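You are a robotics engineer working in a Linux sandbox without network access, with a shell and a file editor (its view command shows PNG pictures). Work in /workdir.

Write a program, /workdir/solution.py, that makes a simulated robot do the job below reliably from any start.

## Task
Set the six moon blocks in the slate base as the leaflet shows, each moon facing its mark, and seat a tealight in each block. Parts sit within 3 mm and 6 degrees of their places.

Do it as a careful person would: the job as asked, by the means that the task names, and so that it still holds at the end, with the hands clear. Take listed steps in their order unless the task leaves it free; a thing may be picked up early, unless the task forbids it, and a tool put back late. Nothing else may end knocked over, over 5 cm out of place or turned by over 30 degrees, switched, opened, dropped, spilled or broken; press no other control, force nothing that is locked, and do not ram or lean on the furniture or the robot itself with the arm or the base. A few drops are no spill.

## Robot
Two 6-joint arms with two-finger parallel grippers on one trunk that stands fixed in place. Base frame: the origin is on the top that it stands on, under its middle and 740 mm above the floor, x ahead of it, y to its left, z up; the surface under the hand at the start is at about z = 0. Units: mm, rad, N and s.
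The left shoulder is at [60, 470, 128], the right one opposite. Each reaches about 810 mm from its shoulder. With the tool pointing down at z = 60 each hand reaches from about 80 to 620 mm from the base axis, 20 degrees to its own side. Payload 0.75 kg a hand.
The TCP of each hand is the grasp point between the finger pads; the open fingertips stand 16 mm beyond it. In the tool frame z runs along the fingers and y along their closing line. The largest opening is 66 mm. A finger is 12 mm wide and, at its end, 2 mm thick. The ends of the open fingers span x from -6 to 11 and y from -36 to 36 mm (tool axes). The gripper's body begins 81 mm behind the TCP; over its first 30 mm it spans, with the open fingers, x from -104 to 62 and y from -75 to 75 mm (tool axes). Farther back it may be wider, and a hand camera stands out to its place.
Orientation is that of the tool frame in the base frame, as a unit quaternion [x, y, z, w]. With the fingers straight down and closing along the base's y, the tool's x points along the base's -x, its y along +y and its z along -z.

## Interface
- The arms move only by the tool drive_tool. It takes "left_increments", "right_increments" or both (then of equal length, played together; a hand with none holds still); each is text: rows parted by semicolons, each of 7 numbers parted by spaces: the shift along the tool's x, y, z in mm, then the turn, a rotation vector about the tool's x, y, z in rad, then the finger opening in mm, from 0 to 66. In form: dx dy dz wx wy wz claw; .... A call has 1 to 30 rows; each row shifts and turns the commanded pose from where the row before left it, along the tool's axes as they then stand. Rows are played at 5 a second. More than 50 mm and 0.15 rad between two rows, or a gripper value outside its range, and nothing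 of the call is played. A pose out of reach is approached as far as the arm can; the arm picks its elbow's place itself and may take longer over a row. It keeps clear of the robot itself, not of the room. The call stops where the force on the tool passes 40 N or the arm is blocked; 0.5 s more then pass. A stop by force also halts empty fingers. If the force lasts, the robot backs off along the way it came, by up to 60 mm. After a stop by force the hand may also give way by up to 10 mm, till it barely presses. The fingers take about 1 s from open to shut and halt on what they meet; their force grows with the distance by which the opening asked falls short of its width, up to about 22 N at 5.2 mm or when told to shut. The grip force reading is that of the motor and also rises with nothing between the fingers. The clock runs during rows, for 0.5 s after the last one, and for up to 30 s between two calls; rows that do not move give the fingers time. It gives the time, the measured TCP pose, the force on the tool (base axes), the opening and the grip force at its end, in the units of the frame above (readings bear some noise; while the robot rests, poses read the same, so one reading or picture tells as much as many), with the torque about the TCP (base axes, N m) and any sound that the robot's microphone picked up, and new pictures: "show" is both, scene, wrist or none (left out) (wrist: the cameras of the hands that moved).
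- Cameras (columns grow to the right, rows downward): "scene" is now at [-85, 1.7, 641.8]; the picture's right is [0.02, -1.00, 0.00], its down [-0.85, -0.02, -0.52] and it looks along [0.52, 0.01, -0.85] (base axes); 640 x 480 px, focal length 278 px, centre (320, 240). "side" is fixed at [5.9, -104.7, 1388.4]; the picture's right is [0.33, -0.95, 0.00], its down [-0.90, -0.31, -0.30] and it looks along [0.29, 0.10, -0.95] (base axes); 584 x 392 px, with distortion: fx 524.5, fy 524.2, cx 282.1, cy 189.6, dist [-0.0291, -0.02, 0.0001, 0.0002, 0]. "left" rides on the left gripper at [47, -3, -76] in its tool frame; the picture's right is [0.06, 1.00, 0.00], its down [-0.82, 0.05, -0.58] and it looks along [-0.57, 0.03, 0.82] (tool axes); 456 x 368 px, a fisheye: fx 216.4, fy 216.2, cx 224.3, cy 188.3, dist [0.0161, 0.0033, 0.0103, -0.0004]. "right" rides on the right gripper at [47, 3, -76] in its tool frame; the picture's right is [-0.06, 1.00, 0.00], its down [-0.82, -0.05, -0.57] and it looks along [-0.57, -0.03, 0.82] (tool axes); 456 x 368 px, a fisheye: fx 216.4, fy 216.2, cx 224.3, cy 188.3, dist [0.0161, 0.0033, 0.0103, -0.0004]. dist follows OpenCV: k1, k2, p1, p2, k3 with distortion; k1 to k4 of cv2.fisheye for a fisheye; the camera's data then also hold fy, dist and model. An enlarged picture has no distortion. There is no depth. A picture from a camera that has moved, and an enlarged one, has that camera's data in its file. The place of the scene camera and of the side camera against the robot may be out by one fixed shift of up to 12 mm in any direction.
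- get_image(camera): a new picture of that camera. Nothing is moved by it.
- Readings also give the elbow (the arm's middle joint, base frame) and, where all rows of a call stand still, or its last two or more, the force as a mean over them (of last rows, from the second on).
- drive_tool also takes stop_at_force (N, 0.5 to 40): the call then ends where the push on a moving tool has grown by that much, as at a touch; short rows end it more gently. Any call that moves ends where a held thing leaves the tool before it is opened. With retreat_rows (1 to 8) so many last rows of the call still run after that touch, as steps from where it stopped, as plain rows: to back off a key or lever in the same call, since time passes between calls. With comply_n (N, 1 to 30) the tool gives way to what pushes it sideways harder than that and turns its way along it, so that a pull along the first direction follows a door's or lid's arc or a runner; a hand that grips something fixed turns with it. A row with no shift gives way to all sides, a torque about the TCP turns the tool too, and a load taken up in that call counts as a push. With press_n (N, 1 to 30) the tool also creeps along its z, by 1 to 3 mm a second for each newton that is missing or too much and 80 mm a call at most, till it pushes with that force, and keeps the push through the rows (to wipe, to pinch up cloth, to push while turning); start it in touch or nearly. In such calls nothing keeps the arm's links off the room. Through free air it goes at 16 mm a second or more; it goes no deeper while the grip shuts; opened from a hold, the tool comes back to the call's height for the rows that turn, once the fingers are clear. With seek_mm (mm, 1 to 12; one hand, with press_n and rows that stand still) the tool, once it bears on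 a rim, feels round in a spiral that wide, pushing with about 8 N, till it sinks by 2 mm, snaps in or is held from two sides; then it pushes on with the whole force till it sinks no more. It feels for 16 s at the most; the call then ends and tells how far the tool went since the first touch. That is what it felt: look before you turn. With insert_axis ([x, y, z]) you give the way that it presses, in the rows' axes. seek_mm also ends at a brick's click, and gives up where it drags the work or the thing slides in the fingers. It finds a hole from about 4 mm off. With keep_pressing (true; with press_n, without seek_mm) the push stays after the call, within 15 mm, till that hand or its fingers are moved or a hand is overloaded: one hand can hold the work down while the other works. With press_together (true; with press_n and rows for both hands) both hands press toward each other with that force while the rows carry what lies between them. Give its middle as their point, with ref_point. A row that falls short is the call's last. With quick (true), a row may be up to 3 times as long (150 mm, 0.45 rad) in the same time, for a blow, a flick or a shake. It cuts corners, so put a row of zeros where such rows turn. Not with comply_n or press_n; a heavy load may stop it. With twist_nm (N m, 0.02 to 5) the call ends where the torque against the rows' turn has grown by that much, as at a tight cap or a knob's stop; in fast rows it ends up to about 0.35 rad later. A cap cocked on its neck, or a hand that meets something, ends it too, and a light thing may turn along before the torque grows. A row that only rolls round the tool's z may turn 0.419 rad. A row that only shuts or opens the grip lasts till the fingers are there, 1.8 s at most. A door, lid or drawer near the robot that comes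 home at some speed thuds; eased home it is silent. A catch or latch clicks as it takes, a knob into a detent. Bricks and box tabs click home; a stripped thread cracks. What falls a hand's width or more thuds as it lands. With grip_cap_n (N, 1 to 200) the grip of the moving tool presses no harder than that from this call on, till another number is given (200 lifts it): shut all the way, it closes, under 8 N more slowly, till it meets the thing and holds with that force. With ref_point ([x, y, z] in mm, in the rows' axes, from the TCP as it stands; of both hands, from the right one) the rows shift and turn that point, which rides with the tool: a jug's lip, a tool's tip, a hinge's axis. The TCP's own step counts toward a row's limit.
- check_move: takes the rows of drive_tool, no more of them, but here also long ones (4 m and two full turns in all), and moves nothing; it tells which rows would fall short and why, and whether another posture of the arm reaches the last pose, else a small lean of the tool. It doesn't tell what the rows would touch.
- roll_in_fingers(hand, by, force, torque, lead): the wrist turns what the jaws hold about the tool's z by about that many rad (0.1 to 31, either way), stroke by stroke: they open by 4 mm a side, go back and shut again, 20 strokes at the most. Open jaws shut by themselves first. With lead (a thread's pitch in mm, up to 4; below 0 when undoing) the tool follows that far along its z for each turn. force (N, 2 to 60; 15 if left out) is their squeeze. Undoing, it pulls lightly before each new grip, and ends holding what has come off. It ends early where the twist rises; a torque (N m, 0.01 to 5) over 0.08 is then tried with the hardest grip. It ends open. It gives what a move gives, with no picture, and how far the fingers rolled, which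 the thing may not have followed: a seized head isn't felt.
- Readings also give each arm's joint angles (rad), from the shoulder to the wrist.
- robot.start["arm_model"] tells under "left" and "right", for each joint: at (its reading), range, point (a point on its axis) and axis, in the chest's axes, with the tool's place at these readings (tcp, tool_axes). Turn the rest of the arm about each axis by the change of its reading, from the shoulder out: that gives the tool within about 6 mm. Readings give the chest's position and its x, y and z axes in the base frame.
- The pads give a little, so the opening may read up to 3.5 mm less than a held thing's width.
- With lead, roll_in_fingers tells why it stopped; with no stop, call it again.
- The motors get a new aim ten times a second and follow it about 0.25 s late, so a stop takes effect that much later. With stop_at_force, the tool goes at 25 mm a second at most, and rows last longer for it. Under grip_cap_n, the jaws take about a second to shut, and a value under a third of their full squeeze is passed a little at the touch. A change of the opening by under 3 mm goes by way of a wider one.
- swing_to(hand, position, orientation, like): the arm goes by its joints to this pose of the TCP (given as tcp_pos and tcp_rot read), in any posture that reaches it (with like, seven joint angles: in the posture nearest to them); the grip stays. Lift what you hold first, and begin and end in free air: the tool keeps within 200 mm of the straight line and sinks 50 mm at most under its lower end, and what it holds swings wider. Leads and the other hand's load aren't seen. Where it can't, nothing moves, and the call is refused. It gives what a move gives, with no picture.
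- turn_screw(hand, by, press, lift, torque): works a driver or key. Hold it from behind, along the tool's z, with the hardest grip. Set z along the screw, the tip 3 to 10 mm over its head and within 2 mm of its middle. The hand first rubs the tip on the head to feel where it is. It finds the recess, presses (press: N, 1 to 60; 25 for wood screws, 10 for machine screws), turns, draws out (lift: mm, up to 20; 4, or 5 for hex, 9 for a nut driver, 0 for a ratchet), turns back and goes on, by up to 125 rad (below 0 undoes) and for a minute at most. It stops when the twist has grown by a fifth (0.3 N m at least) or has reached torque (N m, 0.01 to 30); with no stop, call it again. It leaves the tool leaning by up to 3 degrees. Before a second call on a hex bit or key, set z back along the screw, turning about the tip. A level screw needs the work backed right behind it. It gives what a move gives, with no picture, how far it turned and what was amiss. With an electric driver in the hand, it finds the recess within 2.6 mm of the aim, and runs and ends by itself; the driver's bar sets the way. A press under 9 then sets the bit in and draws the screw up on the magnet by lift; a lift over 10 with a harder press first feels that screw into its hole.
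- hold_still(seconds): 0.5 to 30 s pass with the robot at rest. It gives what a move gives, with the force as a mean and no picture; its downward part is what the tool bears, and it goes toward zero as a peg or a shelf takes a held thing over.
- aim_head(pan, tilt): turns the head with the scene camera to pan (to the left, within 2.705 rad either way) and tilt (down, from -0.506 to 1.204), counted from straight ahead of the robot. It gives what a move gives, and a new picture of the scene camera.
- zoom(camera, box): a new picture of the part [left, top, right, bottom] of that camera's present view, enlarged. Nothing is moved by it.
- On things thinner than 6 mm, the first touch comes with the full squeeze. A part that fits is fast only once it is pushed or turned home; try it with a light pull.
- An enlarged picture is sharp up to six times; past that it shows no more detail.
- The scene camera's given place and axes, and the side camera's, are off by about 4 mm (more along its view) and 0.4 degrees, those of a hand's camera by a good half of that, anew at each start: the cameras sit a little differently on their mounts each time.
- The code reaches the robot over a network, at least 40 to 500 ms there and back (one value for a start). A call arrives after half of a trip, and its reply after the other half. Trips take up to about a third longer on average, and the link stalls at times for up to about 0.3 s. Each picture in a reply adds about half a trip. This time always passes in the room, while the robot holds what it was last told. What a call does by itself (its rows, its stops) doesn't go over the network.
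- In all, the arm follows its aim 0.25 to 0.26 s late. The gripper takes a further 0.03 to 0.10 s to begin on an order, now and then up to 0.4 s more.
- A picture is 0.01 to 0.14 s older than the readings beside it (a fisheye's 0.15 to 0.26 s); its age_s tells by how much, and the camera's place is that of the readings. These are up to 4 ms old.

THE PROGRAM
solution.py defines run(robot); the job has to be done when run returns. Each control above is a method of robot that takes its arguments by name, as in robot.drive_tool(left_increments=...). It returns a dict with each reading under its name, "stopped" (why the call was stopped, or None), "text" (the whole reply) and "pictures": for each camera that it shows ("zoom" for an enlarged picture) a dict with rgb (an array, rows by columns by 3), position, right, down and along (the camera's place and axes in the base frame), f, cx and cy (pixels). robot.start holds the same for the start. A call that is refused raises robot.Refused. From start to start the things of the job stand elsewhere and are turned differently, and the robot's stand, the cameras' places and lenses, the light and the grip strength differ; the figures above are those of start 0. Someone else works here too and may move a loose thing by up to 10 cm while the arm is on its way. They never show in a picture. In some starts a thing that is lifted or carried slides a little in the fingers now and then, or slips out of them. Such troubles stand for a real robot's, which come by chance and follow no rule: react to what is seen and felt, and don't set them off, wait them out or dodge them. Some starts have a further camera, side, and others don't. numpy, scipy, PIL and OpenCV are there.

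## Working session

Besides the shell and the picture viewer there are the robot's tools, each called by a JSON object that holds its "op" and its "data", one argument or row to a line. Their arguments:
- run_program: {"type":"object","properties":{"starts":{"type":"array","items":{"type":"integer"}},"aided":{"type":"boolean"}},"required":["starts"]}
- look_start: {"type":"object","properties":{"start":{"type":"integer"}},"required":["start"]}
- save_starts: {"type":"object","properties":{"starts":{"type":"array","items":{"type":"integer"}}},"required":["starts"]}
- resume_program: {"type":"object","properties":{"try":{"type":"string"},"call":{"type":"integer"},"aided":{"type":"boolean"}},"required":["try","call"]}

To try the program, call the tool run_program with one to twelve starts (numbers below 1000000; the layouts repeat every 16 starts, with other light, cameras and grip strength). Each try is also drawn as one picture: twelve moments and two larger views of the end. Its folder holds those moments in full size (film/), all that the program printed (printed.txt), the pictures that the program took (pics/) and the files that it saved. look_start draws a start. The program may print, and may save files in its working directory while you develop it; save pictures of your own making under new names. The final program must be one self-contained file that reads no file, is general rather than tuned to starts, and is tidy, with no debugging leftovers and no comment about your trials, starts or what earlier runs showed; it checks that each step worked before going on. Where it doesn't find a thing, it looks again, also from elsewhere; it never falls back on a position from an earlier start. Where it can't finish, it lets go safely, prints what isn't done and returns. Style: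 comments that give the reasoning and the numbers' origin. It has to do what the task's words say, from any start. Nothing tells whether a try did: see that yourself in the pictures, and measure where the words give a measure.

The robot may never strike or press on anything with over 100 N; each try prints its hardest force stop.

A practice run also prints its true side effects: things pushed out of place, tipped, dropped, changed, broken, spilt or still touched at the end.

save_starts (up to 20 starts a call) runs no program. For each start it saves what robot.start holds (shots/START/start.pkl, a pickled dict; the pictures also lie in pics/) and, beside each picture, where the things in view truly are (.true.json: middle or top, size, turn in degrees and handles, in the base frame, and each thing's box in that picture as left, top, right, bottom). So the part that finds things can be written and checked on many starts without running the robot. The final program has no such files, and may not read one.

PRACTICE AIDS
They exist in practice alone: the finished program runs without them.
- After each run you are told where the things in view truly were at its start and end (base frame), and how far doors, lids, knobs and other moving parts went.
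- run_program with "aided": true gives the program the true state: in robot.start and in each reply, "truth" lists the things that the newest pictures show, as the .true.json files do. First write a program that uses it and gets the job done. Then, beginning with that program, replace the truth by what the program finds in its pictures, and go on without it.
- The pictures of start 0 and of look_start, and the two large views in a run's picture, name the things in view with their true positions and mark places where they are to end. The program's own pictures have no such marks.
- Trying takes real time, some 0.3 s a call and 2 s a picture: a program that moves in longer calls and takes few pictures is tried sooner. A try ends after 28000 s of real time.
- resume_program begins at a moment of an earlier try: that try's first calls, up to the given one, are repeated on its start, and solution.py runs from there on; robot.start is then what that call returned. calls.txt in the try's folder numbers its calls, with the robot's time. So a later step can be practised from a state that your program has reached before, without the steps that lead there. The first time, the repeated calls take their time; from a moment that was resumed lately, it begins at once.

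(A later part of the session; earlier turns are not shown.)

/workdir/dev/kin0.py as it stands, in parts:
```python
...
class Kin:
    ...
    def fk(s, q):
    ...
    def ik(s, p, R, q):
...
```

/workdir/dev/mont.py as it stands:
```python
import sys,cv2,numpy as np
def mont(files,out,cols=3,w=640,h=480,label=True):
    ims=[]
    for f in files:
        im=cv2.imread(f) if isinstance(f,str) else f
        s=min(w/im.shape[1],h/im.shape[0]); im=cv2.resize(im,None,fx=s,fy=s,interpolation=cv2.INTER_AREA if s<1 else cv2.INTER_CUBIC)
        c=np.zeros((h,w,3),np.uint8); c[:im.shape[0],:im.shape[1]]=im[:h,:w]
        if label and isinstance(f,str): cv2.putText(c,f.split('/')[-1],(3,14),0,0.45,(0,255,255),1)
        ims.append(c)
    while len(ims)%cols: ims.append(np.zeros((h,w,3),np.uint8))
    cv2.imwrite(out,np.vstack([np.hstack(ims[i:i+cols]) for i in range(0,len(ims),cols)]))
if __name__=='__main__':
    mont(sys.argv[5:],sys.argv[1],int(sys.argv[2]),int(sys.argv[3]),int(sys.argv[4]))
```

View /tmp/a.png

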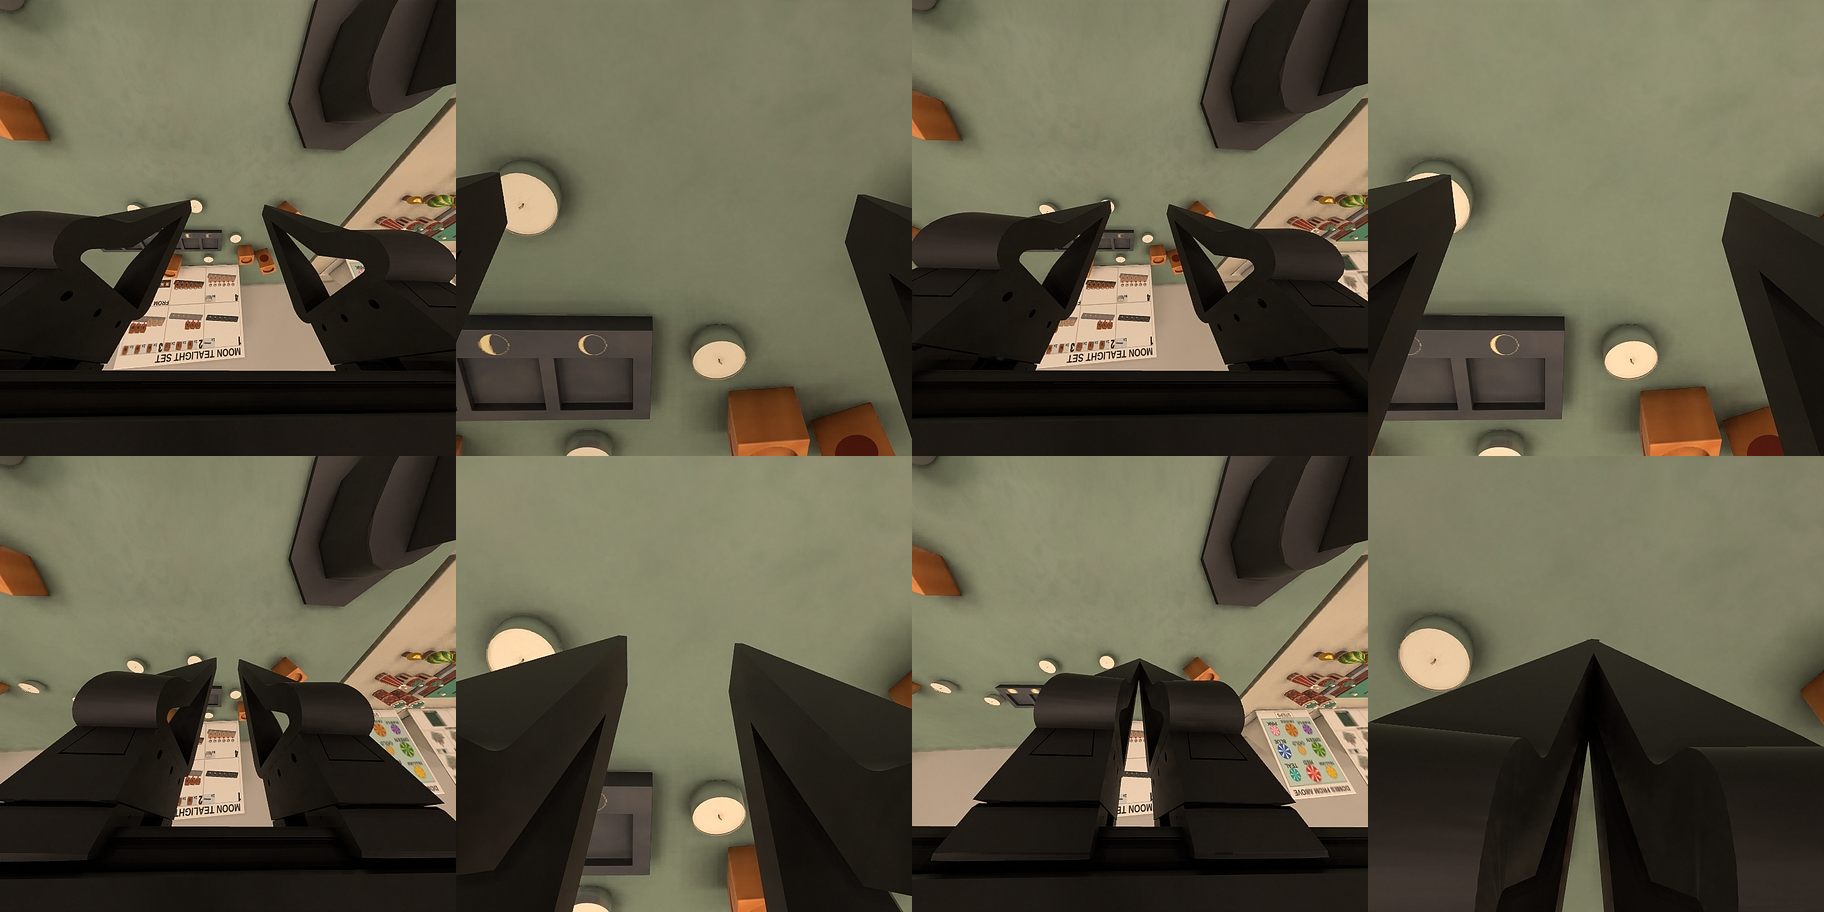

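```bash
mkdir -p /workdir/src; cd /workdir; cat > dev/v0.py <<'EOF'
"""first fitter, for measuring"""
import numpy as np, cv2
from scipy.spatial.transform import Rotation as Rot
def pose(R=np.eye(3), t=(0,0,0)):
    T=np.eye(4); T[:3,:3]=R; T[:3,3]=t; return T
def inv(T): return pose(T[:3,:3].T, -T[:3,:3].T@T[:3,3])
def twist(v): return pose(cv2.Rodrigues(np.asarray(v[3:6],float))[0], v[:3])
def untwist(T): return np.r_[T[:3,3], Rot.from_matrix(T[:3,:3]).as_rotvec()]
def app(T,P): return np.asarray(P)@T[:3,:3].T+T[:3,3]
def flat(x,y,a,z=0): return twist([x,y,z,0,0,a])
class View:
    def __init__(s,p):
        s.T=pose(Rot.from_matrix(np.c_[p['right'],p['down'],p['along']]).as_matrix(),p['position'])
        s.f=p['f']; s.c=np.array([p['cx'],p['cy']]); s.rgb=p['rgb']
        im=cv2.GaussianBlur(p['rgb'].astype(np.float32),(0,0),0.8)
        L=im.mean(2); s.ch=np.dstack([L,-L,(im[...,0]-im[...,1])]).astype(np.float32)
    def px(s,P): return P[...,:2]/P[...,2:]*s.f+s.c-0.5
    def rect(s,T,x0,x1,y0,y1,k=6):
        X,Y=np.meshgrid(np.arange(x0,x1,1/k),np.arange(y1,y0,-1/k))
        uv=s.px(app(T,np.dstack([X,Y,0*X]))).astype(np.float32)
        return cv2.remap(s.rgb,uv[...,0],uv[...,1],cv2.INTER_CUBIC)
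def seg(a,b,n,ch):
    a=np.array(a,float);b=np.array(b,float); t=(np.arange(n)+1)/(n+1)
    return np.c_[a+np.outer(t,b-a),np.tile((b-a)/np.linalg.norm(b-a),(n,1)),np.full(n,ch)]
def loop(c,n,ch): return np.vstack([seg(c[i],c[(i+1)%len(c)],n if np.isscalar(n) else n[i],ch) for i in range(len(c))])
def circ(r,z,n,ch,sg=1):
    a=np.arange(n)*2*np.pi/n
    return np.c_[r*np.cos(a),r*np.sin(a),np.full(n,z),-sg*np.sin(a),sg*np.cos(a),0*a,np.full(n,ch)]
def box_edges(sx,sy,h,eye,n,sil,crease):
    c=np.array([[-sx,-sy],[sx,-sy],[sx,sy],[-sx,sy]])/2; E=[]
    vis=[eye[1]<-sy/2,eye[0]>sx/2,eye[1]>sy/2,eye[0]<-sx/2]
    for i in range(4):
        a,b=c[i],c[(i+1)%4]; m=max(3,int(np.linalg.norm(b-a)/n))
        E.append(seg([*a,h],[*b,h],m,crease if vis[i] else sil))
        if vis[i]:
            E.append(seg([*a,0],[*b,0],m,sil))
            if not vis[(i+1)%4]: E.append(seg([*b,0],[*b,h],int(h/n),sil))
            if not vis[i-1]: E.append(seg([*a,h],[*a,0],int(h/n),sil))
    return np.vstack(E)
def find(v,T,E,rad):
    P=app(T,E[:,:3]); uv=v.px(P); t=v.px(app(T,E[:,:3]+0.1*E[:,3:6]))-uv; t/=np.linalg.norm(t,axis=1)[:,None]
    n=np.c_[-t[:,1],t[:,0]]   # outward: ccw seen from the eye, v down
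    s=np.arange(-rad-1,rad+1.01,0.5)
    pr=0
    for o in (-1.5,0,1.5):
        m=(uv[:,None]+s[None,:,None]*n[:,None]+o*t[:,None]).astype(np.float32)
        pr=pr+cv2.remap(v.ch,m[...,0],m[...,1],cv2.INTER_LINEAR,borderMode=cv2.BORDER_REPLICATE)[np.arange(len(E)),:,E[:,6].astype(int)]/3
    g=pr[:,:-2]-pr[:,2:]; s=s[1:-1]
    pk=(g[:,1:-1]>=g[:,:-2])&(g[:,1:-1]>g[:,2:])
    k=np.argmax(np.where(pk,g[:,1:-1],0)*np.exp(-.5*(s[1:-1]/rad)**2),1)+1; i=np.arange(len(E))
    a,b,c=g[i,k-1],g[i,k],g[i,k+1]
    d=s[k]+0.25*(a-c)/np.minimum(a-2*b+c,-1e-6)
    H,W=v.ch.shape[:2]
    ok=pk[i,k-1]&(b>2)&(P[:,2]>10)&(uv>3).all(1)&(uv<[W-4,H-4]).all(1)
    return uv+n*d[:,None],n,ok,b
def fit(scene,x,sig,radii,dbg=False):
    """scene(x, eyes) -> list of (view, T, E); E must keep its length within a round"""
    x=np.array(x,float); x0=x.copy(); sig=np.array(sig,float)
    for rad in radii:
        xr=x.copy(); it=scene(x,xr); F=[find(v,T,E,rad) for v,T,E in it]
        def res(x): return np.concatenate([((v.px(app(T,E[:,:3]))-f[0])*f[1]).sum(1)[f[2]] for (v,T,E),f in zip(scene(x,xr),F)])
        w0=np.concatenate([np.minimum(f[3]/6,1)[f[2]] for f in F])
        for _ in range(3):
            r=res(x); J=np.array([(res(x+np.eye(len(x))[j]*sig[j]*1e-4)-r)/1e-4 for j in range(len(x))]).T
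            w=w0/(1+(r/max(0.6,rad/4))**2)**2
            A=J.T@(J*w[:,None])+np.eye(len(x))
            x=x-sig*np.linalg.solve(A,J.T@(w*r)+(x-x0)/sig)
    r=res(x)
    return x,sig*np.sqrt(np.diag(np.linalg.inv(A))),r
def draw(v,items,k=2):
    im=cv2.resize(v.rgb[:,:,::-1],None,fx=k,fy=k,interpolation=cv2.INTER_CUBIC)
    for vv,T,E in items:
        if vv is v:
            P=app(T,E[:,:3])
            for u in v.px(P[P[:,2]>5]): cv2.circle(im,tuple(int(a) for a in np.clip(((u+.5)*k-.5)*16,-1e6,1e6)),14,(255,255,0),-1,cv2.LINE_AA,4)
    return im
EOF
cat > dev/an2.py <<'EOF'
import pickle,sys; sys.path.insert(0,'/workdir/dev')
from v0 import *
from mont import mont
np.set_printoptions(precision=2, suppress=True, linewidth=200)
L=pickle.load(open('/workdir/runs/005_start0/log.pkl','rb')); V=lambda i:View(L[i][2]['pictures']['zoom'])
tr=L[0][2]['truth']; objs=[t for t in tr if 'block' in t['name'] or 'tea' in t['name']]
vs=[V(i) for i in range(4,19)]
def base_edges(eye,sx,sy,h,pw,pitch,oy,pd):
    E=[box_edges(sx,sy,h,eye,5,1,0) if 0 else box_edges(400,90,16,eye,5,1,0)*[sx/400,sy/90,h/16,1,1,1,1]]
    for k in range(6):
        cx=(k-2.5)*pitch; a=pw/2; b=pd/2
        E.append(loop([[cx-a,oy-b,h],[cx-a,oy+b,h],[cx+a,oy+b,h],[cx+a,oy-b,h]],10,0))
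    return np.vstack(E)
# x: cam(6), base(3), pw,pitch,oy,pd, side, recess, wax r, objs 12x3, base sx sy
x0=[0]*6+[427,55,np.radians(-91)]+[54,64,10,54,52,20.5,18.5]; sig=[8,8,8,.01,.01,.01]+[.3,.3,.005]+[2,1,2,2,1,1,1]
for t in objs: x0+=[*t['centre'][:2],np.radians(t['yaw'])]; sig+=[.3,.3,.005]
x0+=[400,90,16]; sig+=[1,1,1]
def scene(x,xr):
    out=[]; C=inv(vs[0].T@twist(x[:6])); Cr=inv(vs[0].T@twist(xr[:6]))
    for j,t in enumerate(objs):
        T=C@flat(*x[16+3*j:19+3*j]); eye=inv(Cr@flat(*xr[16+3*j:19+3*j]))[:3,3]; h=t['size'][2]
        E=np.vstack([box_edges(52,52,h,eye,4,2,0)*[x[13]/52,x[13]/52,1,1,1,1,1],circ(x[14],h,30,0,-1)]) if 'block' in t['name'] else circ(x[15],18,40,0)
        out.append((vs[j],T,E))
    for v in vs[12:]:
        out.append((v,C@flat(*x[6:9]),base_edges(inv(Cr@flat(*xr[6:9]))[:3,3],*x[-3:],*x[9:13])))
    return out
if __name__=='__main__':
    # coarse: rigid shift first
    s1=np.array(sig)*1.0; s1[6:]*=1e-3
    x,sd,r=fit(scene,x0,s1,[30,20,10,6])
    x1=np.array(x0,float); x1[:6]=x[:6]
    x,sd,r=fit(scene,x1,sig,[6,4,3,2,2])
    print('cam',x[:3],np.degrees(x[3:6]),sd[:3]); print('base',x[6:8],np.degrees(x[8]),'pw,pitch,oy,pd,side,recess,wax',x[9:16],sd[9:16],x[-3:]); print(np.median(abs(r)),(abs(r)<1).mean())
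    print((x[16:-3]-np.array(x0[16:-3])).reshape(-1,3)*[1,1,57.3])
    pickle.dump(x,open('/tmp/x.pkl','wb'))
    it=scene(x,x); mont([draw(vs[0],it)[200:760,300:1000],draw(vs[4],it)[200:760,300:1000],draw(vs[7],it)[340:620,470:820],draw(vs[13],it)[200:760,300:1000]],'/tmp/a.png',2,700,560)
EOF
python3 dev/an2.py
```

```text
cam [-7.06 -0.17 -2.47] [ 0.05 -0.19 -0.1 ] [0.53 0.68 0.28]
base [427.8   54.71] -90.9698578350346 pw,pitch,oy,pd,side,recess,wax [54.03 64.09  6.85 53.88 51.46 20.22 18.09] [0.08 0.03 0.07 0.11 0.05 0.04 0.04] [400.65  90.01  15.32]
0.1480772253227205 0.9648882808937529
[[ 0.25 -0.11  0.07]
 [ 0.    0.19 -0.01]
 [ 0.   -0.07 -0.04]
 [-0.07 -0.03 -0.16]
 [-0.03  0.17  0.23]
 [ 0.26 -0.15 -0.26]
 [-0.28 -0.28 -0.  ]
 [-0.2   0.27 -0.  ]
 [-0.13  0.17  0.  ]
 [-0.1   0.18 -0.  ]
 [-0.26 -0.03 -0.  ]
 [-0.26 -0.02 -0.  ]]
```

View /tmp/a.png

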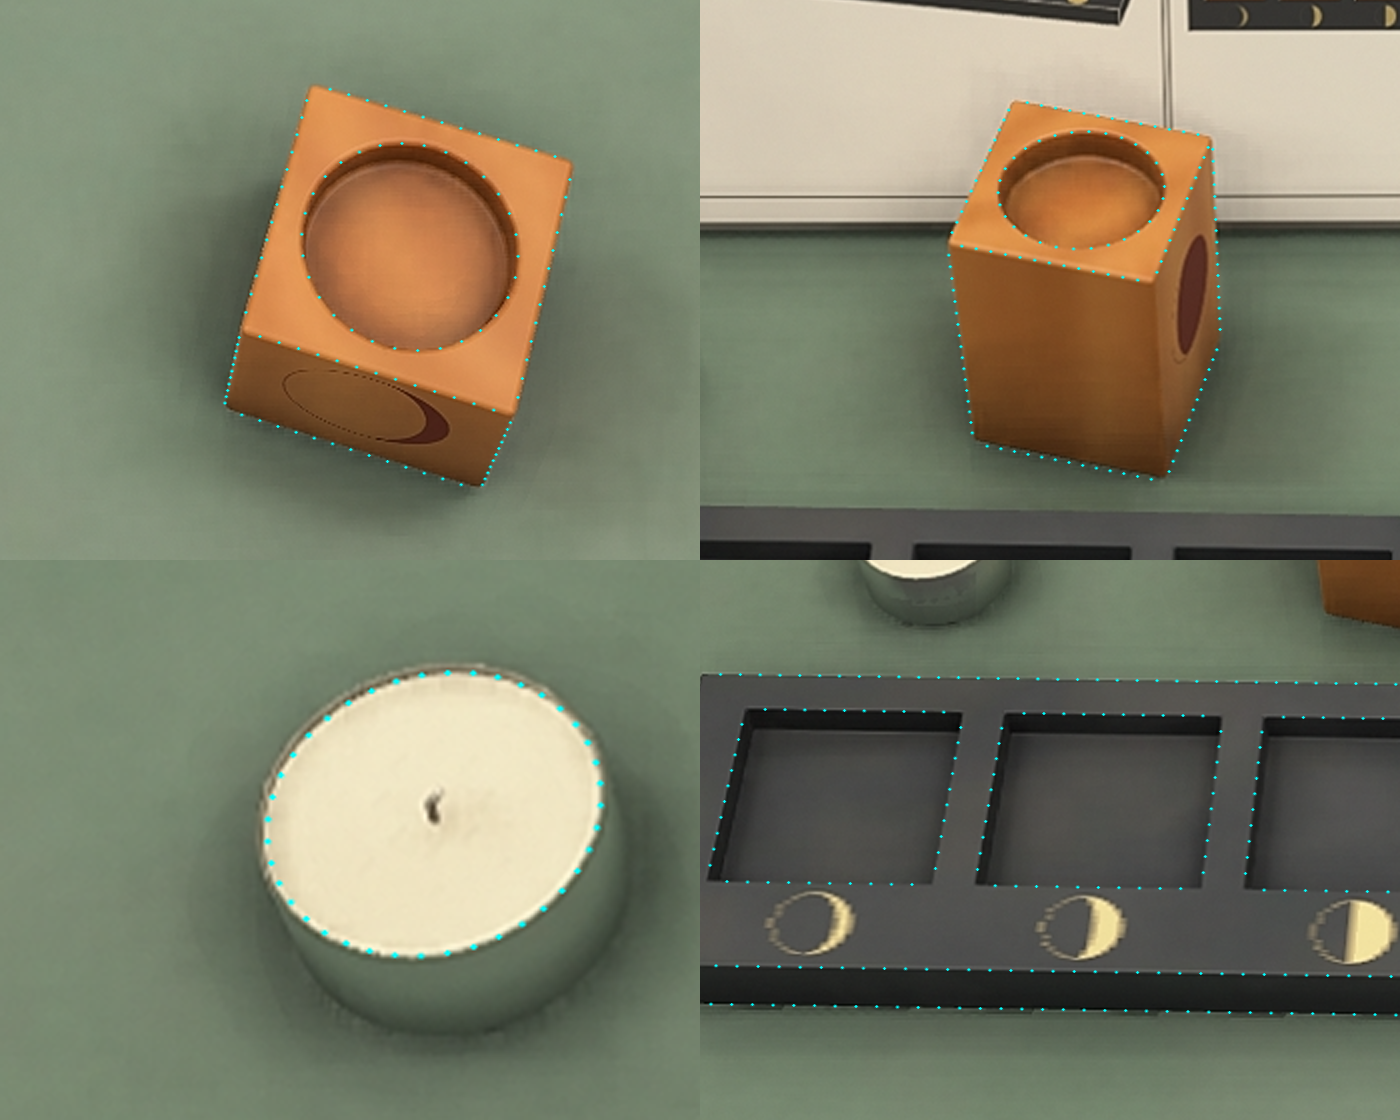

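```bash
cd /workdir; cat > dev/an3.py <<'EOF'
import pickle,sys; sys.path.insert(0,'/workdir/dev')
from an2 import *
from kin0 import Kin
x=pickle.load(open('/tmp/x.pkl','rb'))
def world(C,Cr,v):
    out=[]
    for j,t in enumerate(objs):
        W=flat(*x[16+3*j:19+3*j]); eye=inv(Cr@W)[:3,3]; h=t['size'][2]
        E=np.vstack([box_edges(52,52,h,eye,6,2,0)*[.99,.99,1,1,1,1,1],circ(20.2,h,20,0,-1)]) if 'block' in t['name'] else circ(18.2,17.5,24,0)
        out.append((v,C@W,E))
    W=flat(*x[6:9]); out.append((v,C@W,base_edges(inv(Cr@W)[:3,3],400,90,16,54,64,7,54)))
    return out
def coarse(v,Ttool,X,sig):
    C=inv(Ttool@X); it=world(C,C,v)
    P=np.vstack([app(T,E[:,:3]) for _,T,E in it]); D=np.vstack([E[:,3:6]@T[:3,:3].T for _,T,E in it]); ch=np.concatenate([E[:,6] for _,T,E in it]).astype(int)
    uv=v.px(P); ok=(P[:,2]>20)&(uv>0).all(1)&(uv<455).all(1); P,D,ch,uv=P[ok],D[ok],ch[ok],uv[ok]
    t=v.px(P+.1*D)-uv; t/=np.linalg.norm(t,axis=1)[:,None]; n=np.c_[-t[:,1],t[:,0]]
    Pt=app(X,P); mu=np.zeros(6); sd=np.array(sig,float); rng=np.random.default_rng(0)
    for blur in (4,3,2,1.5,1.5):
        c=cv2.GaussianBlur(v.ch,(0,0),blur); gy,gx=np.gradient(c,axis=(0,1))
        S=mu+sd*rng.standard_normal((2500,6)); R=Rot.from_rotvec(S[:,3:]).as_matrix()
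        Q=(Pt[None]-S[:,None,:3])@R; u=np.clip(np.rint(v.px(app(inv(X),Q))),0,455).astype(int)
        g=-(gx[u[...,1],u[...,0],ch]*n[:,0]+gy[u[...,1],u[...,0],ch]*n[:,1])
        sc=np.tanh(g*blur/8).mean(1); b=np.argsort(-sc)[:30]; mu=S[b[0]]; sd=S[b].std(0)*0.8
    return mu
ims=[]
for i in (54,56,58,60,62,64,66,68,70,73,75,77,79,81,83,85,87):
    v=V(i); h=L[i][1]['camera']; o=L[i-1][2]
    Tt=pose(Rot.from_quat(o[h+'_tcp_rot']).as_matrix(),o[h+'_tcp_pos']); X=inv(Tt)@v.T
    sig=[6,6,6,.05,.05,.05]
    mu=coarse(v,Tt,X,sig)
    e,sd,r=fit(lambda a,ar:world(inv(Tt@twist(a)@X),inv(Tt@twist(ar)@X),v),mu,np.array(sig)*3,[6,4,3,2,2])
    print(i,h,np.array(o[h+'_joint angles']),'tool err',e[:3],np.degrees(e[3:]),'base',Tt[:3,:3]@e[:3],np.degrees(Tt[:3,:3]@e[3:]),'%d %.2f'%(len(r),(abs(r)<1).mean()), 'sd',sd[:3].round(1))
    C=inv(Tt@twist(e)@X); ims.append(draw(v,world(C,C,v),1))
print(X)
mont(ims[:4]+ims[9:13],'/tmp/a.png',4,456,456)
EOF
time python3 dev/an3.py
```

```text
54 left [ 0.61  0.29  0.    1.44  0.    1.41 -0.95] tool err [1.06 3.38 2.15] [-1.15  4.37  1.12] base [ 3.36  1.09 -2.16] [ 4.38 -1.12 -1.13] 776 0.95 sd [0.1 0.4 0.2]
56 left [ 0.81  0.59  0.    0.98 -0.18  1.76 -0.79] tool err [1.88 7.37 2.17] [-1.37  3.2  -0.03] base [ 7.38  2.33 -1.62] [ 3.2  -1.35 -0.32] 608 0.97 sd [0.2 0.4 0.2]
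58 left [ 0.75  0.41  0.    1.26 -0.    1.49  0.75] tool err [-8.55  2.45  2.76] [-4.45 -1.39  1.14] base [ 8.54  2.44 -2.81] [ 4.43 -1.4  -1.21] 505 0.96 sd [0.4 0.3 0.2]
60 left [ 0.75  0.41  0.    1.26 -0.    1.49  1.8 ] tool err [-7.75 -3.55  2.98] [-0.86 -4.48  1.39] base [ 6.92  4.98 -2.98] [ 4.3  -1.48 -1.46] 554 0.96 sd [0.2 0.3 0.2]
62 left [ 0.75  0.41  0.    1.26 -0.    1.49  2.32] tool err [-5.19 -5.22  2.92] [ 1.57 -4.25  1.11] base [ 5.19  5.22 -2.91] [ 4.24 -1.56 -1.18] 548 0.97 sd [0.2 0.3 0.3]
64 left [ 0.71  0.41  0.    1.27 -0.19  1.62  2.29] tool err [-3.12 -5.24 -0.92] [ 1.41 -3.51  0.19] base [5.22 2.8  1.72] [ 3.52 -1.32 -0.48] 422 0.98 sd [0.3 0.3 0.3]
66 left [0.83 0.51 0.   1.13 0.25 1.74 0.85] tool err [-10.39   4.63   2.89] [-4.43 -1.98 -1.02] base [ 8.78  4.74 -6.18] [ 4.54 -1.94 -0.54] 551 0.91 sd [0.3 0.3 0.4]
68 left [0.87 0.95 0.   0.33 0.08 2.11 0.23] tool err [ 3.13  5.46 14.46] [-4.65  4.77 -1.97] base [ -1.93   8.19 -13.34] [6.88 0.62 0.66] 590 0.94 sd [0.3 0.3 0.2]
70 left [ 1.01 -0.02  0.    1.86 -0.    1.31  0.33] tool err [-13.65   5.46  -3.88] [-4.15 -0.66  1.46] base [14.02 -4.44  3.86] [ 2.79 -3.13 -1.48] 677 0.94 sd [0.3 0.4 0.5]
73 right [ 0.78  0.55  0.    1.03  0.    1.56 -0.78] tool err [-6.66  1.56 -0.46] [ 1.22 -2.46  1.31] base [-1.52  6.67  0.49] [ 2.45 -1.23 -1.32] 855 0.91 sd [0.2 0.3 0.3]
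75 right [ 0.87  0.98  0.    0.27 -0.12  2.04 -0.75] tool err [ -7.41  -2.2  -24.09] [ 3.36 -5.43  1.17] base [ 2.42 11.75 22.28] [ 5.45 -3.48 -0.6 ] 804 0.94 sd [0.2 0.3 0.3]
77 right [0.8  0.48 0.   1.14 0.06 1.47 0.79] tool err [ 1.4   6.17 -1.95] [-2.31 -1.31  0.73] base [-1.39  6.    2.43] [ 2.31 -1.24 -0.85] 446 0.97 sd [0.5 0.3 0.2]
79 right [0.8  0.48 0.   1.15 0.06 1.47 1.84] tool err [ 6.51  0.78 -1.38] [-2.43  1.38  0.63] base [-2.56  5.9   1.86] [ 2.4  -1.36 -0.77] 354 0.93 sd [0.6 0.8 0.3]
81 right [0.8  0.48 0.   1.15 0.07 1.46 2.36] tool err [ 6.4  -3.04 -1.32] [-1.39  2.43  0.9 ] base [-3.07  6.25  1.87] [ 2.43 -1.29 -1.04] 347 0.93 sd [0.3 0.3 0.3]
83 right [0.84 0.55 0.   1.06 0.32 1.69 0.85] tool err [ 0.    4.71 -0.05] [-2.81 -1.17  1.54] base [0.08 4.68 0.47] [ 2.1  -0.98 -2.5 ] 452 0.93 sd [0.3 0.3 0.3]
85 right [0.88 0.97 0.   0.29 0.21 2.14 0.45] tool err [ -3.39   9.25 -14.63] [-2.87 -4.9   0.07] base [ 2.7  10.96 13.55] [ 4.71 -2.88 -1.31] 546 0.95 sd [0.3 0.3 0.4]
87 right [1.07 0.14 0.   1.71 0.04 1.25 0.54] tool err [4.86 5.47 3.71] [-1.07 -0.47  1.56] base [-6.95  2.61 -3.48] [ 1.14  0.21 -1.57] 683 0.93 sd [0.2 0.2 0.3]
[[ -0.06  -0.82  -0.57  47.01]
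 [  1.    -0.05  -0.03   2.68]
 [ -0.    -0.58   0.82 -76.11]
 [  0.     0.     0.     1.  ]]
real	0m39.784s
user	0m26.472s
sys	0m13.451s
```

View /tmp/a.png

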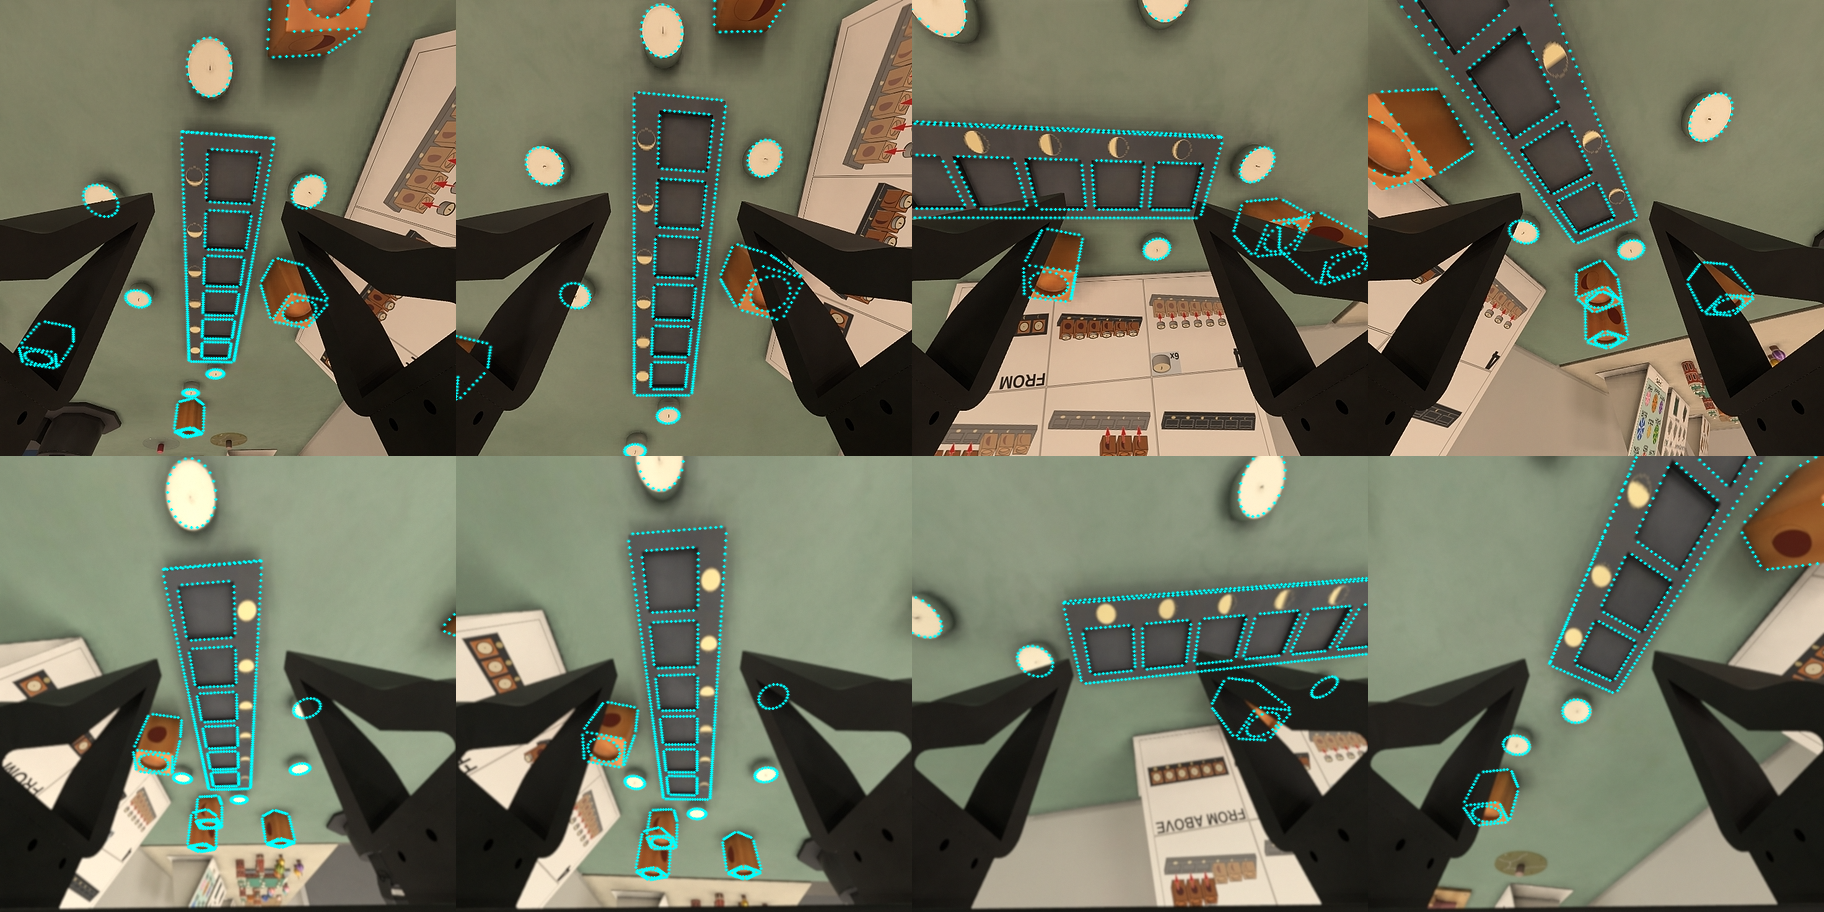

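```bash
cd /workdir; python3 - <<'EOF'
s=open('dev/an3.py').read()
s=s.replace("ims=[]","ims=[];obs=[]").replace("    C=inv(Tt@twist(e)@X); ims","    obs.append((h,np.array(o[h+'_joint angles']),Tt,Tt@twist(e)))\n    C=inv(Tt@twist(e)@X); ims")+"\npickle.dump(obs,open('/tmp/obs.pkl','wb'))\n"
s=s.replace("    print(i,h","    0 and print(i,h")
open('dev/an3.py','w').write(s)
EOF
python3 dev/an3.py >/dev/null; cat > dev/an4.py <<'EOF'
import pickle,sys; sys.path.insert(0,'/workdir/dev')
from v0 import *
from kin0 import Kin
from scipy.optimize import least_squares
np.set_printoptions(precision=2, suppress=True, linewidth=200)
st=pickle.load(open('/workdir/shots/0/start.pkl','rb')); obs=pickle.load(open('/tmp/obs.pkl','rb'))
for h in ('left','right'):
    K=Kin(st,h); O=[o for o in obs if o[0]==h]
    def F(q): p,R,J=K.fk(q); return pose(R,p)
    Q=[K.ik(o[2][:3,3],o[2][:3,:3],o[1][K.idx]) for o in O]
    def res(x):
        return np.concatenate([untwist(inv(F(q+x[:6])@twist(x[6:12]))@o[3])*[1,1,1,300,300,300] for q,o in zip(Q,O)]+[x[:6]/.1,x[6:9]/3,x[9:12]/.005])
    r=least_squares(res,np.zeros(12),x_scale=[.01]*6+[1]*3+[.01]*3)
    print(h,'dq deg',np.degrees(r.x[:6]),'mount',r.x[6:9],np.degrees(r.x[9:]))
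    for q,o,e in zip(Q,O,r.fun[:-12].reshape(-1,6)):
        T=o[3]@inv(twist(r.x[6:12])); print(q,e[:3],np.degrees(e[3:]/300),'dq',np.degrees(K.ik(T[:3,3],T[:3,:3],q+r.x[:6])-q))
EOF
python3 dev/an4.py
```

```text
left dq deg [ 1.01  2.29 -3.41 -4.06  3.2   0.34] mount [-2.06  0.69  2.9 ] [-0.    0.19 -0.  ]
[ 0.61  0.29  1.44  0.    1.41 -0.95] [ 0.42 -4.7  -0.38] [-0.43 -0.3  -0.06] dq [ 1.33  1.11 -1.71 -4.07  2.18  0.75]
[ 0.81  0.59  0.98 -0.18  1.76 -0.79] [1.64 1.99 0.25] [ 0.2  -1.23  0.43] dq [ 0.36  1.64 -2.6  -3.15  2.16 -0.46]
[ 0.76  0.41  1.26 -0.    1.49  0.75] [ 0.04 -0.32 -0.53] [-0.06 -0.28  0.31] dq [ 1.14  2.2  -3.36 -4.29  3.08  0.16]
[ 0.76  0.41  1.26 -0.    1.49  1.8 ] [-0.58  0.43 -0.15] [ 0.19 -0.22  0.56] dq [ 1.06  2.06 -3.06 -4.32  2.95 -0.15]
[ 0.76  0.41  1.26 -0.    1.49  2.32] [-1.    0.7  -0.22] [ 0.25 -0.06  0.27] dq [ 1.07  1.92 -2.86 -4.28  2.89  0.15]
[ 0.71  0.41  1.27 -0.19  1.62  2.28] [ 1.24  1.21 -1.23] [0.07 0.7  0.1 ] dq [ 1.06  1.9  -3.08 -3.57  2.75  0.32]
[0.83 0.52 1.12 0.25 1.74 0.85] [-1.95  0.93 -1.29] [ 0.11 -0.42 -1.11] dq [ 0.85  2.21 -3.49 -4.36  3.03  1.26]
[0.87 0.95 0.32 0.08 2.11 0.23] [2.85 0.16 6.75] [-0.59  3.38 -0.35] dq [ 0.99  6.39 -9.57 -3.77  8.68  0.86]
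[ 1.01 -0.02  1.85 -0.    1.31  0.33] [-2.89 -0.31 -2.89] [ 0.26 -1.49 -0.16] dq [ 1.07  1.74 -3.29 -4.3   2.14  0.58]
right dq deg [ 0.22 -2.46  3.71  1.12 -4.72  1.11] mount [-0.48  0.26 -2.6 ] [ 0.58 -0.32  0.  ]
[ 0.78  0.55  1.03  0.    1.56 -0.78] [-0.43 -1.28  4.8 ] [-0.96  1.14  0.35] dq [ 0.19 -0.83  1.83  1.04 -2.99  1.44]
[ 0.88  0.97  0.29 -0.12  2.03 -0.75] [  0.83  -1.38 -15.8 ] [ 1.13 -1.88  0.85] dq [ 0.11 -3.31  2.07  1.45 -4.42  1.73]
[0.8  0.48 1.14 0.06 1.47 0.79] [-1.32  0.98  3.07] [ 0.36  0.61 -0.42] dq [ 0.13 -1.47  2.63  1.32 -3.94  0.57]
[0.8  0.48 1.15 0.06 1.47 1.84] [1.07 0.84 3.53] [ 0.01 -0.32 -0.51] dq [ 0.47 -2.01  3.6   0.8  -4.98  0.87]
[0.8  0.48 1.15 0.07 1.46 2.36] [ 1.86 -0.1   3.66] [-0.35 -0.5  -0.25] dq [ 0.66 -1.95  3.49  0.47 -4.92  1.39]
[0.84 0.55 1.06 0.32 1.69 0.85] [-3.09 -0.92  2.85] [-0.03  0.55  0.32] dq [-0.15 -1.92  3.64  1.51 -4.71  0.94]
[0.88 0.96 0.31 0.21 2.13 0.45] [ 0.04 -0.38 -7.6 ] [-1.   -1.95 -0.54] dq [-0.05 -5.58  8.06  0.97 -8.04 -0.04]
[1.07 0.14 1.71 0.04 1.25 0.54] [0.98 2.27 5.2 ] [1.09 2.22 0.21] dq [ 0.45 -0.54  2.03  1.4  -2.52  1.45]
```

```bash
cd /workdir; cat > dev/an5.py <<'EOF'
import pickle,sys; sys.path.insert(0,'/workdir/dev')
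from an2 import *
print(L[67][2]['text'][:100], '...', L[67][2]['text'][-500:]); print(L[74][2]['text'][-300:])
def X(i,h):
    o=L[i-1][2] if L[i-1][0]=='drive_tool' else L[i-2][2]
    return inv(pose(Rot.from_quat(o[h+'_tcp_rot']).as_matrix(),o[h+'_tcp_pos']))@V(i).T, o[h+'_width']
# carve the finger
gx,gy,gz=np.meshgrid(np.arange(-40,45,1.),np.arange(-3,60,1.),np.arange(-70,25,1.),indexing='ij')
for h,ids in (('left',(21,24,27,30,33)),('right',(38,41,44,47,50))):
    keep=np.ones(gx.shape,bool)
    for i in ids:
        v=V(i); T,w=X(i,h); m=(v.rgb.max(2)<62).astype(np.uint8)
        for s in (-1,1):
            P=app(inv(T),np.stack([gx,s*(gy+w/2),gz],-1)); uv=np.rint(v.px(P)).astype(int); ins=(uv>=0).all(-1)&(uv<456).all(-1)&(P[...,2]>1); uv=np.clip(uv,0,455)
            keep&=(m[uv[...,1],uv[...,0]]>0)&(ins|(P[...,2]>1))
    print(h,T[:3,3])
    for z in range(20,-50,-4):
        k=keep&(gz==z)
        if k.any(): print(z,'x',gx[k].min(),gx[k].max(),'y',gy[k].min(),gy[k].max())
ims=[]
for i,box in ((22,(0,140,120,260)),(22,(336,160,456,280)),(31,(110,150,230,270)),(31,(230,150,350,270)),(39,(0,140,120,260)),(39,(336,140,456,260))):
    im=V(i).rgb[box[1]:box[3],box[0]:box[2],::-1].astype(float); ims.append(np.clip(255*(im/255)**.6,0,255).astype(np.uint8))
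mont(ims,'/tmp/a.png',3,480,480)
EOF
python3 dev/an5.py
```

```text
clock: 60.8
left_tcp_pos: [382.1, 64.1, 147.5]
left_tcp_rot: [0.329, 0.936, 0.032, -0.121]
left_cont ... 0.105 rad)
right_tcp_pos: [296.8, -470.8, 298.5]
right_tcp_rot: [0.0, 1.0, 0.009, 0.001]
right_contact_force: [-1.1, 0.0, -0.4]
right_moment: [-0.05, -0.08, -0.01]
right_width: 66.0
right_grasp_force: 0.1
right_joint angles: [-0.019, -0.377, 0.0, 1.716, 0.017, 1.803, -0.016]
right_elbow: [6.4, -469.5, 430.2]
left joints allow a turn about the tool's z of: [3.142, -2.793]
chest position: [0.0, 0.1, 128.0]
chest axes: [[1.0, 0.0, 0.0], [0.0, 1.0, 0.0], [0.0, 0.0, 1.0]]
head pan, tilt: [0.0, 0.998]
reach, approached as far as the arm can: row 3 (row 3: the arm is stretched; short by 21.0 mm and 0.087 rad)
right joints allow a turn about the tool's z of: [3.665, -2.269]
chest position: [0.0, 0.1, 128.0]
chest axes: [[1.0, 0.0, 0.0], [0.0, 1.0, 0.0], [0.0, 0.0, 1.0]]
head pan, tilt: [0.0, 0.998]
left [ 47.4   -2.26 -75.88]
20 x -40.0 7.0 y 3.0 59.0
16 x -40.0 9.0 y 2.0 59.0
12 x -40.0 11.0 y 1.0 59.0
8 x -40.0 12.0 y 1.0 59.0
4 x -40.0 14.0 y 0.0 59.0
0 x -40.0 16.0 y 0.0 59.0
-4 x -40.0 17.0 y 0.0 59.0
-8 x -40.0 18.0 y -1.0 59.0
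-12 x -40.0 19.0 y -1.0 59.0
-16 x -40.0 21.0 y -1.0 59.0
-20 x -40.0 22.0 y -2.0 59.0
-24 x -40.0 23.0 y -2.0 59.0
-28 x -40.0 25.0 y -3.0 59.0
-32 x -40.0 26.0 y -3.0 59.0
-36 x -40.0 27.0 y -3.0 59.0
-40 x -40.0 28.0 y -3.0 59.0
-44 x -40.0 30.0 y -3.0 59.0
-48 x -40.0 31.0 y -3.0 59.0
right [ 46.9    3.12 -76.75]
20 x -40.0 3.0 y 4.0 59.0
16 x -40.0 5.0 y 3.0 59.0
12 x -40.0 7.0 y 2.0 59.0
8 x -40.0 9.0 y 2.0 59.0
4 x -40.0 11.0 y 1.0 59.0
0 x -40.0 12.0 y 1.0 59.0
-4 x -40.0 13.0 y 1.0 59.0
-8 x -40.0 15.0 y 0.0 59.0
-12 x -40.0 16.0 y 0.0 59.0
-16 x -40.0 18.0 y 0.0 59.0
-20 x -40.0 20.0 y -1.0 59.0
-24 x -40.0 21.0 y -1.0 55.0
-28 x -40.0 22.0 y -1.0 59.0
-32 x -40.0 24.0 y -2.0 59.0
-36 x -40.0 25.0 y -2.0 59.0
-40 x -40.0 26.0 y -2.0 59.0
-44 x -40.0 27.0 y -2.0 59.0
-48 x -40.0 29.0 y -3.0 59.0
```

View /tmp/a.png

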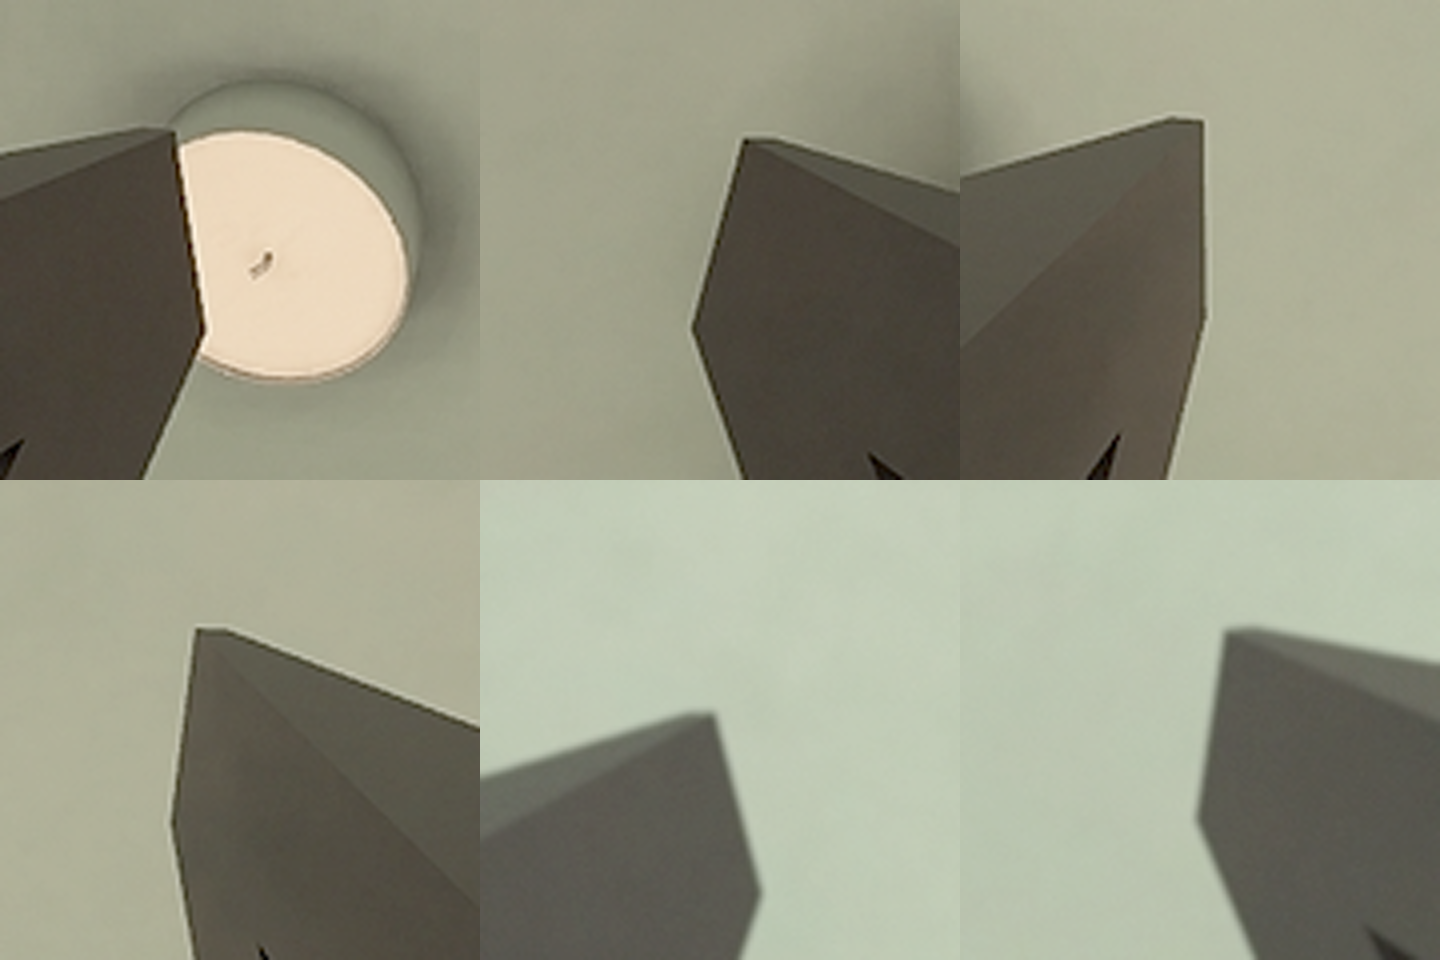

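```bash
cd /workdir; cat > dev/an6.py <<'EOF'
import pickle,sys; sys.path.insert(0,'/workdir/dev')
from an2 import *
def X(i,h):
    o=L[i-1][2] if L[i-1][0]=='drive_tool' else L[i-2][2]
    return inv(pose(Rot.from_quat(o[h+'_tcp_rot']).as_matrix(),o[h+'_tcp_pos']))@V(i).T, o[h+'_width']
D=[(k,V(i),*X(i,h)) for k,(h,ids) in enumerate((('left',(21,22,24,25,27,28,30,31)),('right',(38,39,41,42,44,45,47,48)))) for i in ids]
for k in (0,1):
    M=[d[2] for d in D if d[0]==k]; T=pose(Rot.from_matrix([m[:3,:3] for m in M]).mean().as_matrix(),np.mean([m[:3,3] for m in M],0)); print(T)
    D=[(a,b,T,w) if a==k else (a,b,c,w) for a,b,c,w in D]
def fing(w,g):
    hw,y0,th,ux,uy,dx,dy=g; E=[]
    for s in (-1,1):
        m=np.array([1,s,1]); A=np.array([hw,w/2+y0,16]); B=np.array([-hw,w/2+y0,16]); A2=A+[0,th,0]
        pts=[(A2+[ux,uy,-30])*m,A2*m,A*m,B*m,(B+[dx,dy,-30])*m]
        for (a,b),n in zip(((0,1),(2,3),(3,4)),(14,6,14)):
            E.append(seg(pts[a],pts[b],n,1) if s>0 else seg(pts[b],pts[a],n,1))
    return np.vstack(E)
def scene(x,xr): return [(v,inv(twist(np.r_[x[6*k:6*k+3],0,0,0])@T@twist(np.r_[0,0,0,x[6*k+3:6*k+6]])),fing(w,x[12:])) for k,v,T,w in D]
x0=np.r_[np.zeros(12),6,0,2,8,17,-3,2]; sig=np.r_[[3,3,3,.004,.004,.004]*2,.5,.5,.5,3,3,3,3]
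s=sig.copy(); s[12:]*=.1
x,sd,r=fit(scene,x0,s,[25,25,15,10]); x,sd,r=fit(scene,x,sig,[10,10,6,4,3,2,2])
print(x[:12].reshape(2,6)*[1,1,1,57,57,57],x[12:],sd[12:],np.median(abs(r)),(abs(r)<1).mean())
it=scene(x,x); mont([draw(D[i][1],it,1) for i in (0,1,6,9)],'/tmp/a.png',4,456,456)
# pole and leaflet from the overview
x=pickle.load(open('/tmp/x.pkl','rb')); v=View(L[3][2]['pictures']['scene']); C=v.T@twist(x[:6])
im=v.rect(inv(C),-200,900,-700,700,1); cv2.imwrite('/tmp/b.png',np.hstack([cv2.resize(cv2.rotate(im[:,:,::-1],cv2.ROTATE_90_COUNTERCLOCKWISE),None,fx=.7,fy=.7),cv2.resize(v.rgb[:,120:520,::-1],(642,770))]))
print(C)
EOF
python3 dev/an6.py
```

```text
[[  0.06  -0.82  -0.57  47.37]
 [  1.     0.05   0.03  -2.4 ]
 [  0.    -0.57   0.82 -75.78]
 [  0.     0.     0.     1.  ]]
[[ -0.06  -0.82  -0.57  47.  ]
 [  1.    -0.05  -0.03   3.02]
 [ -0.    -0.58   0.82 -76.56]
 [  0.     0.     0.     1.  ]]
[[-5.37  0.13  2.25 -0.9   0.17 -0.23]
 [-2.79 -1.06  0.09 -0.93 -0.06  0.07]] [  5.01  -0.05   1.78   5.79  15.21 -10.07   2.92] [0.08 0.05 0.41 0.4  1.14 0.37 0.14] 0.23318943657022506 0.997002997002997
[[  0.    -0.84   0.54 -84.3 ]
 [ -1.    -0.     0.     7.15]
 [ -0.    -0.54  -0.84 645.87]
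 [  0.     0.     0.     1.  ]]
```

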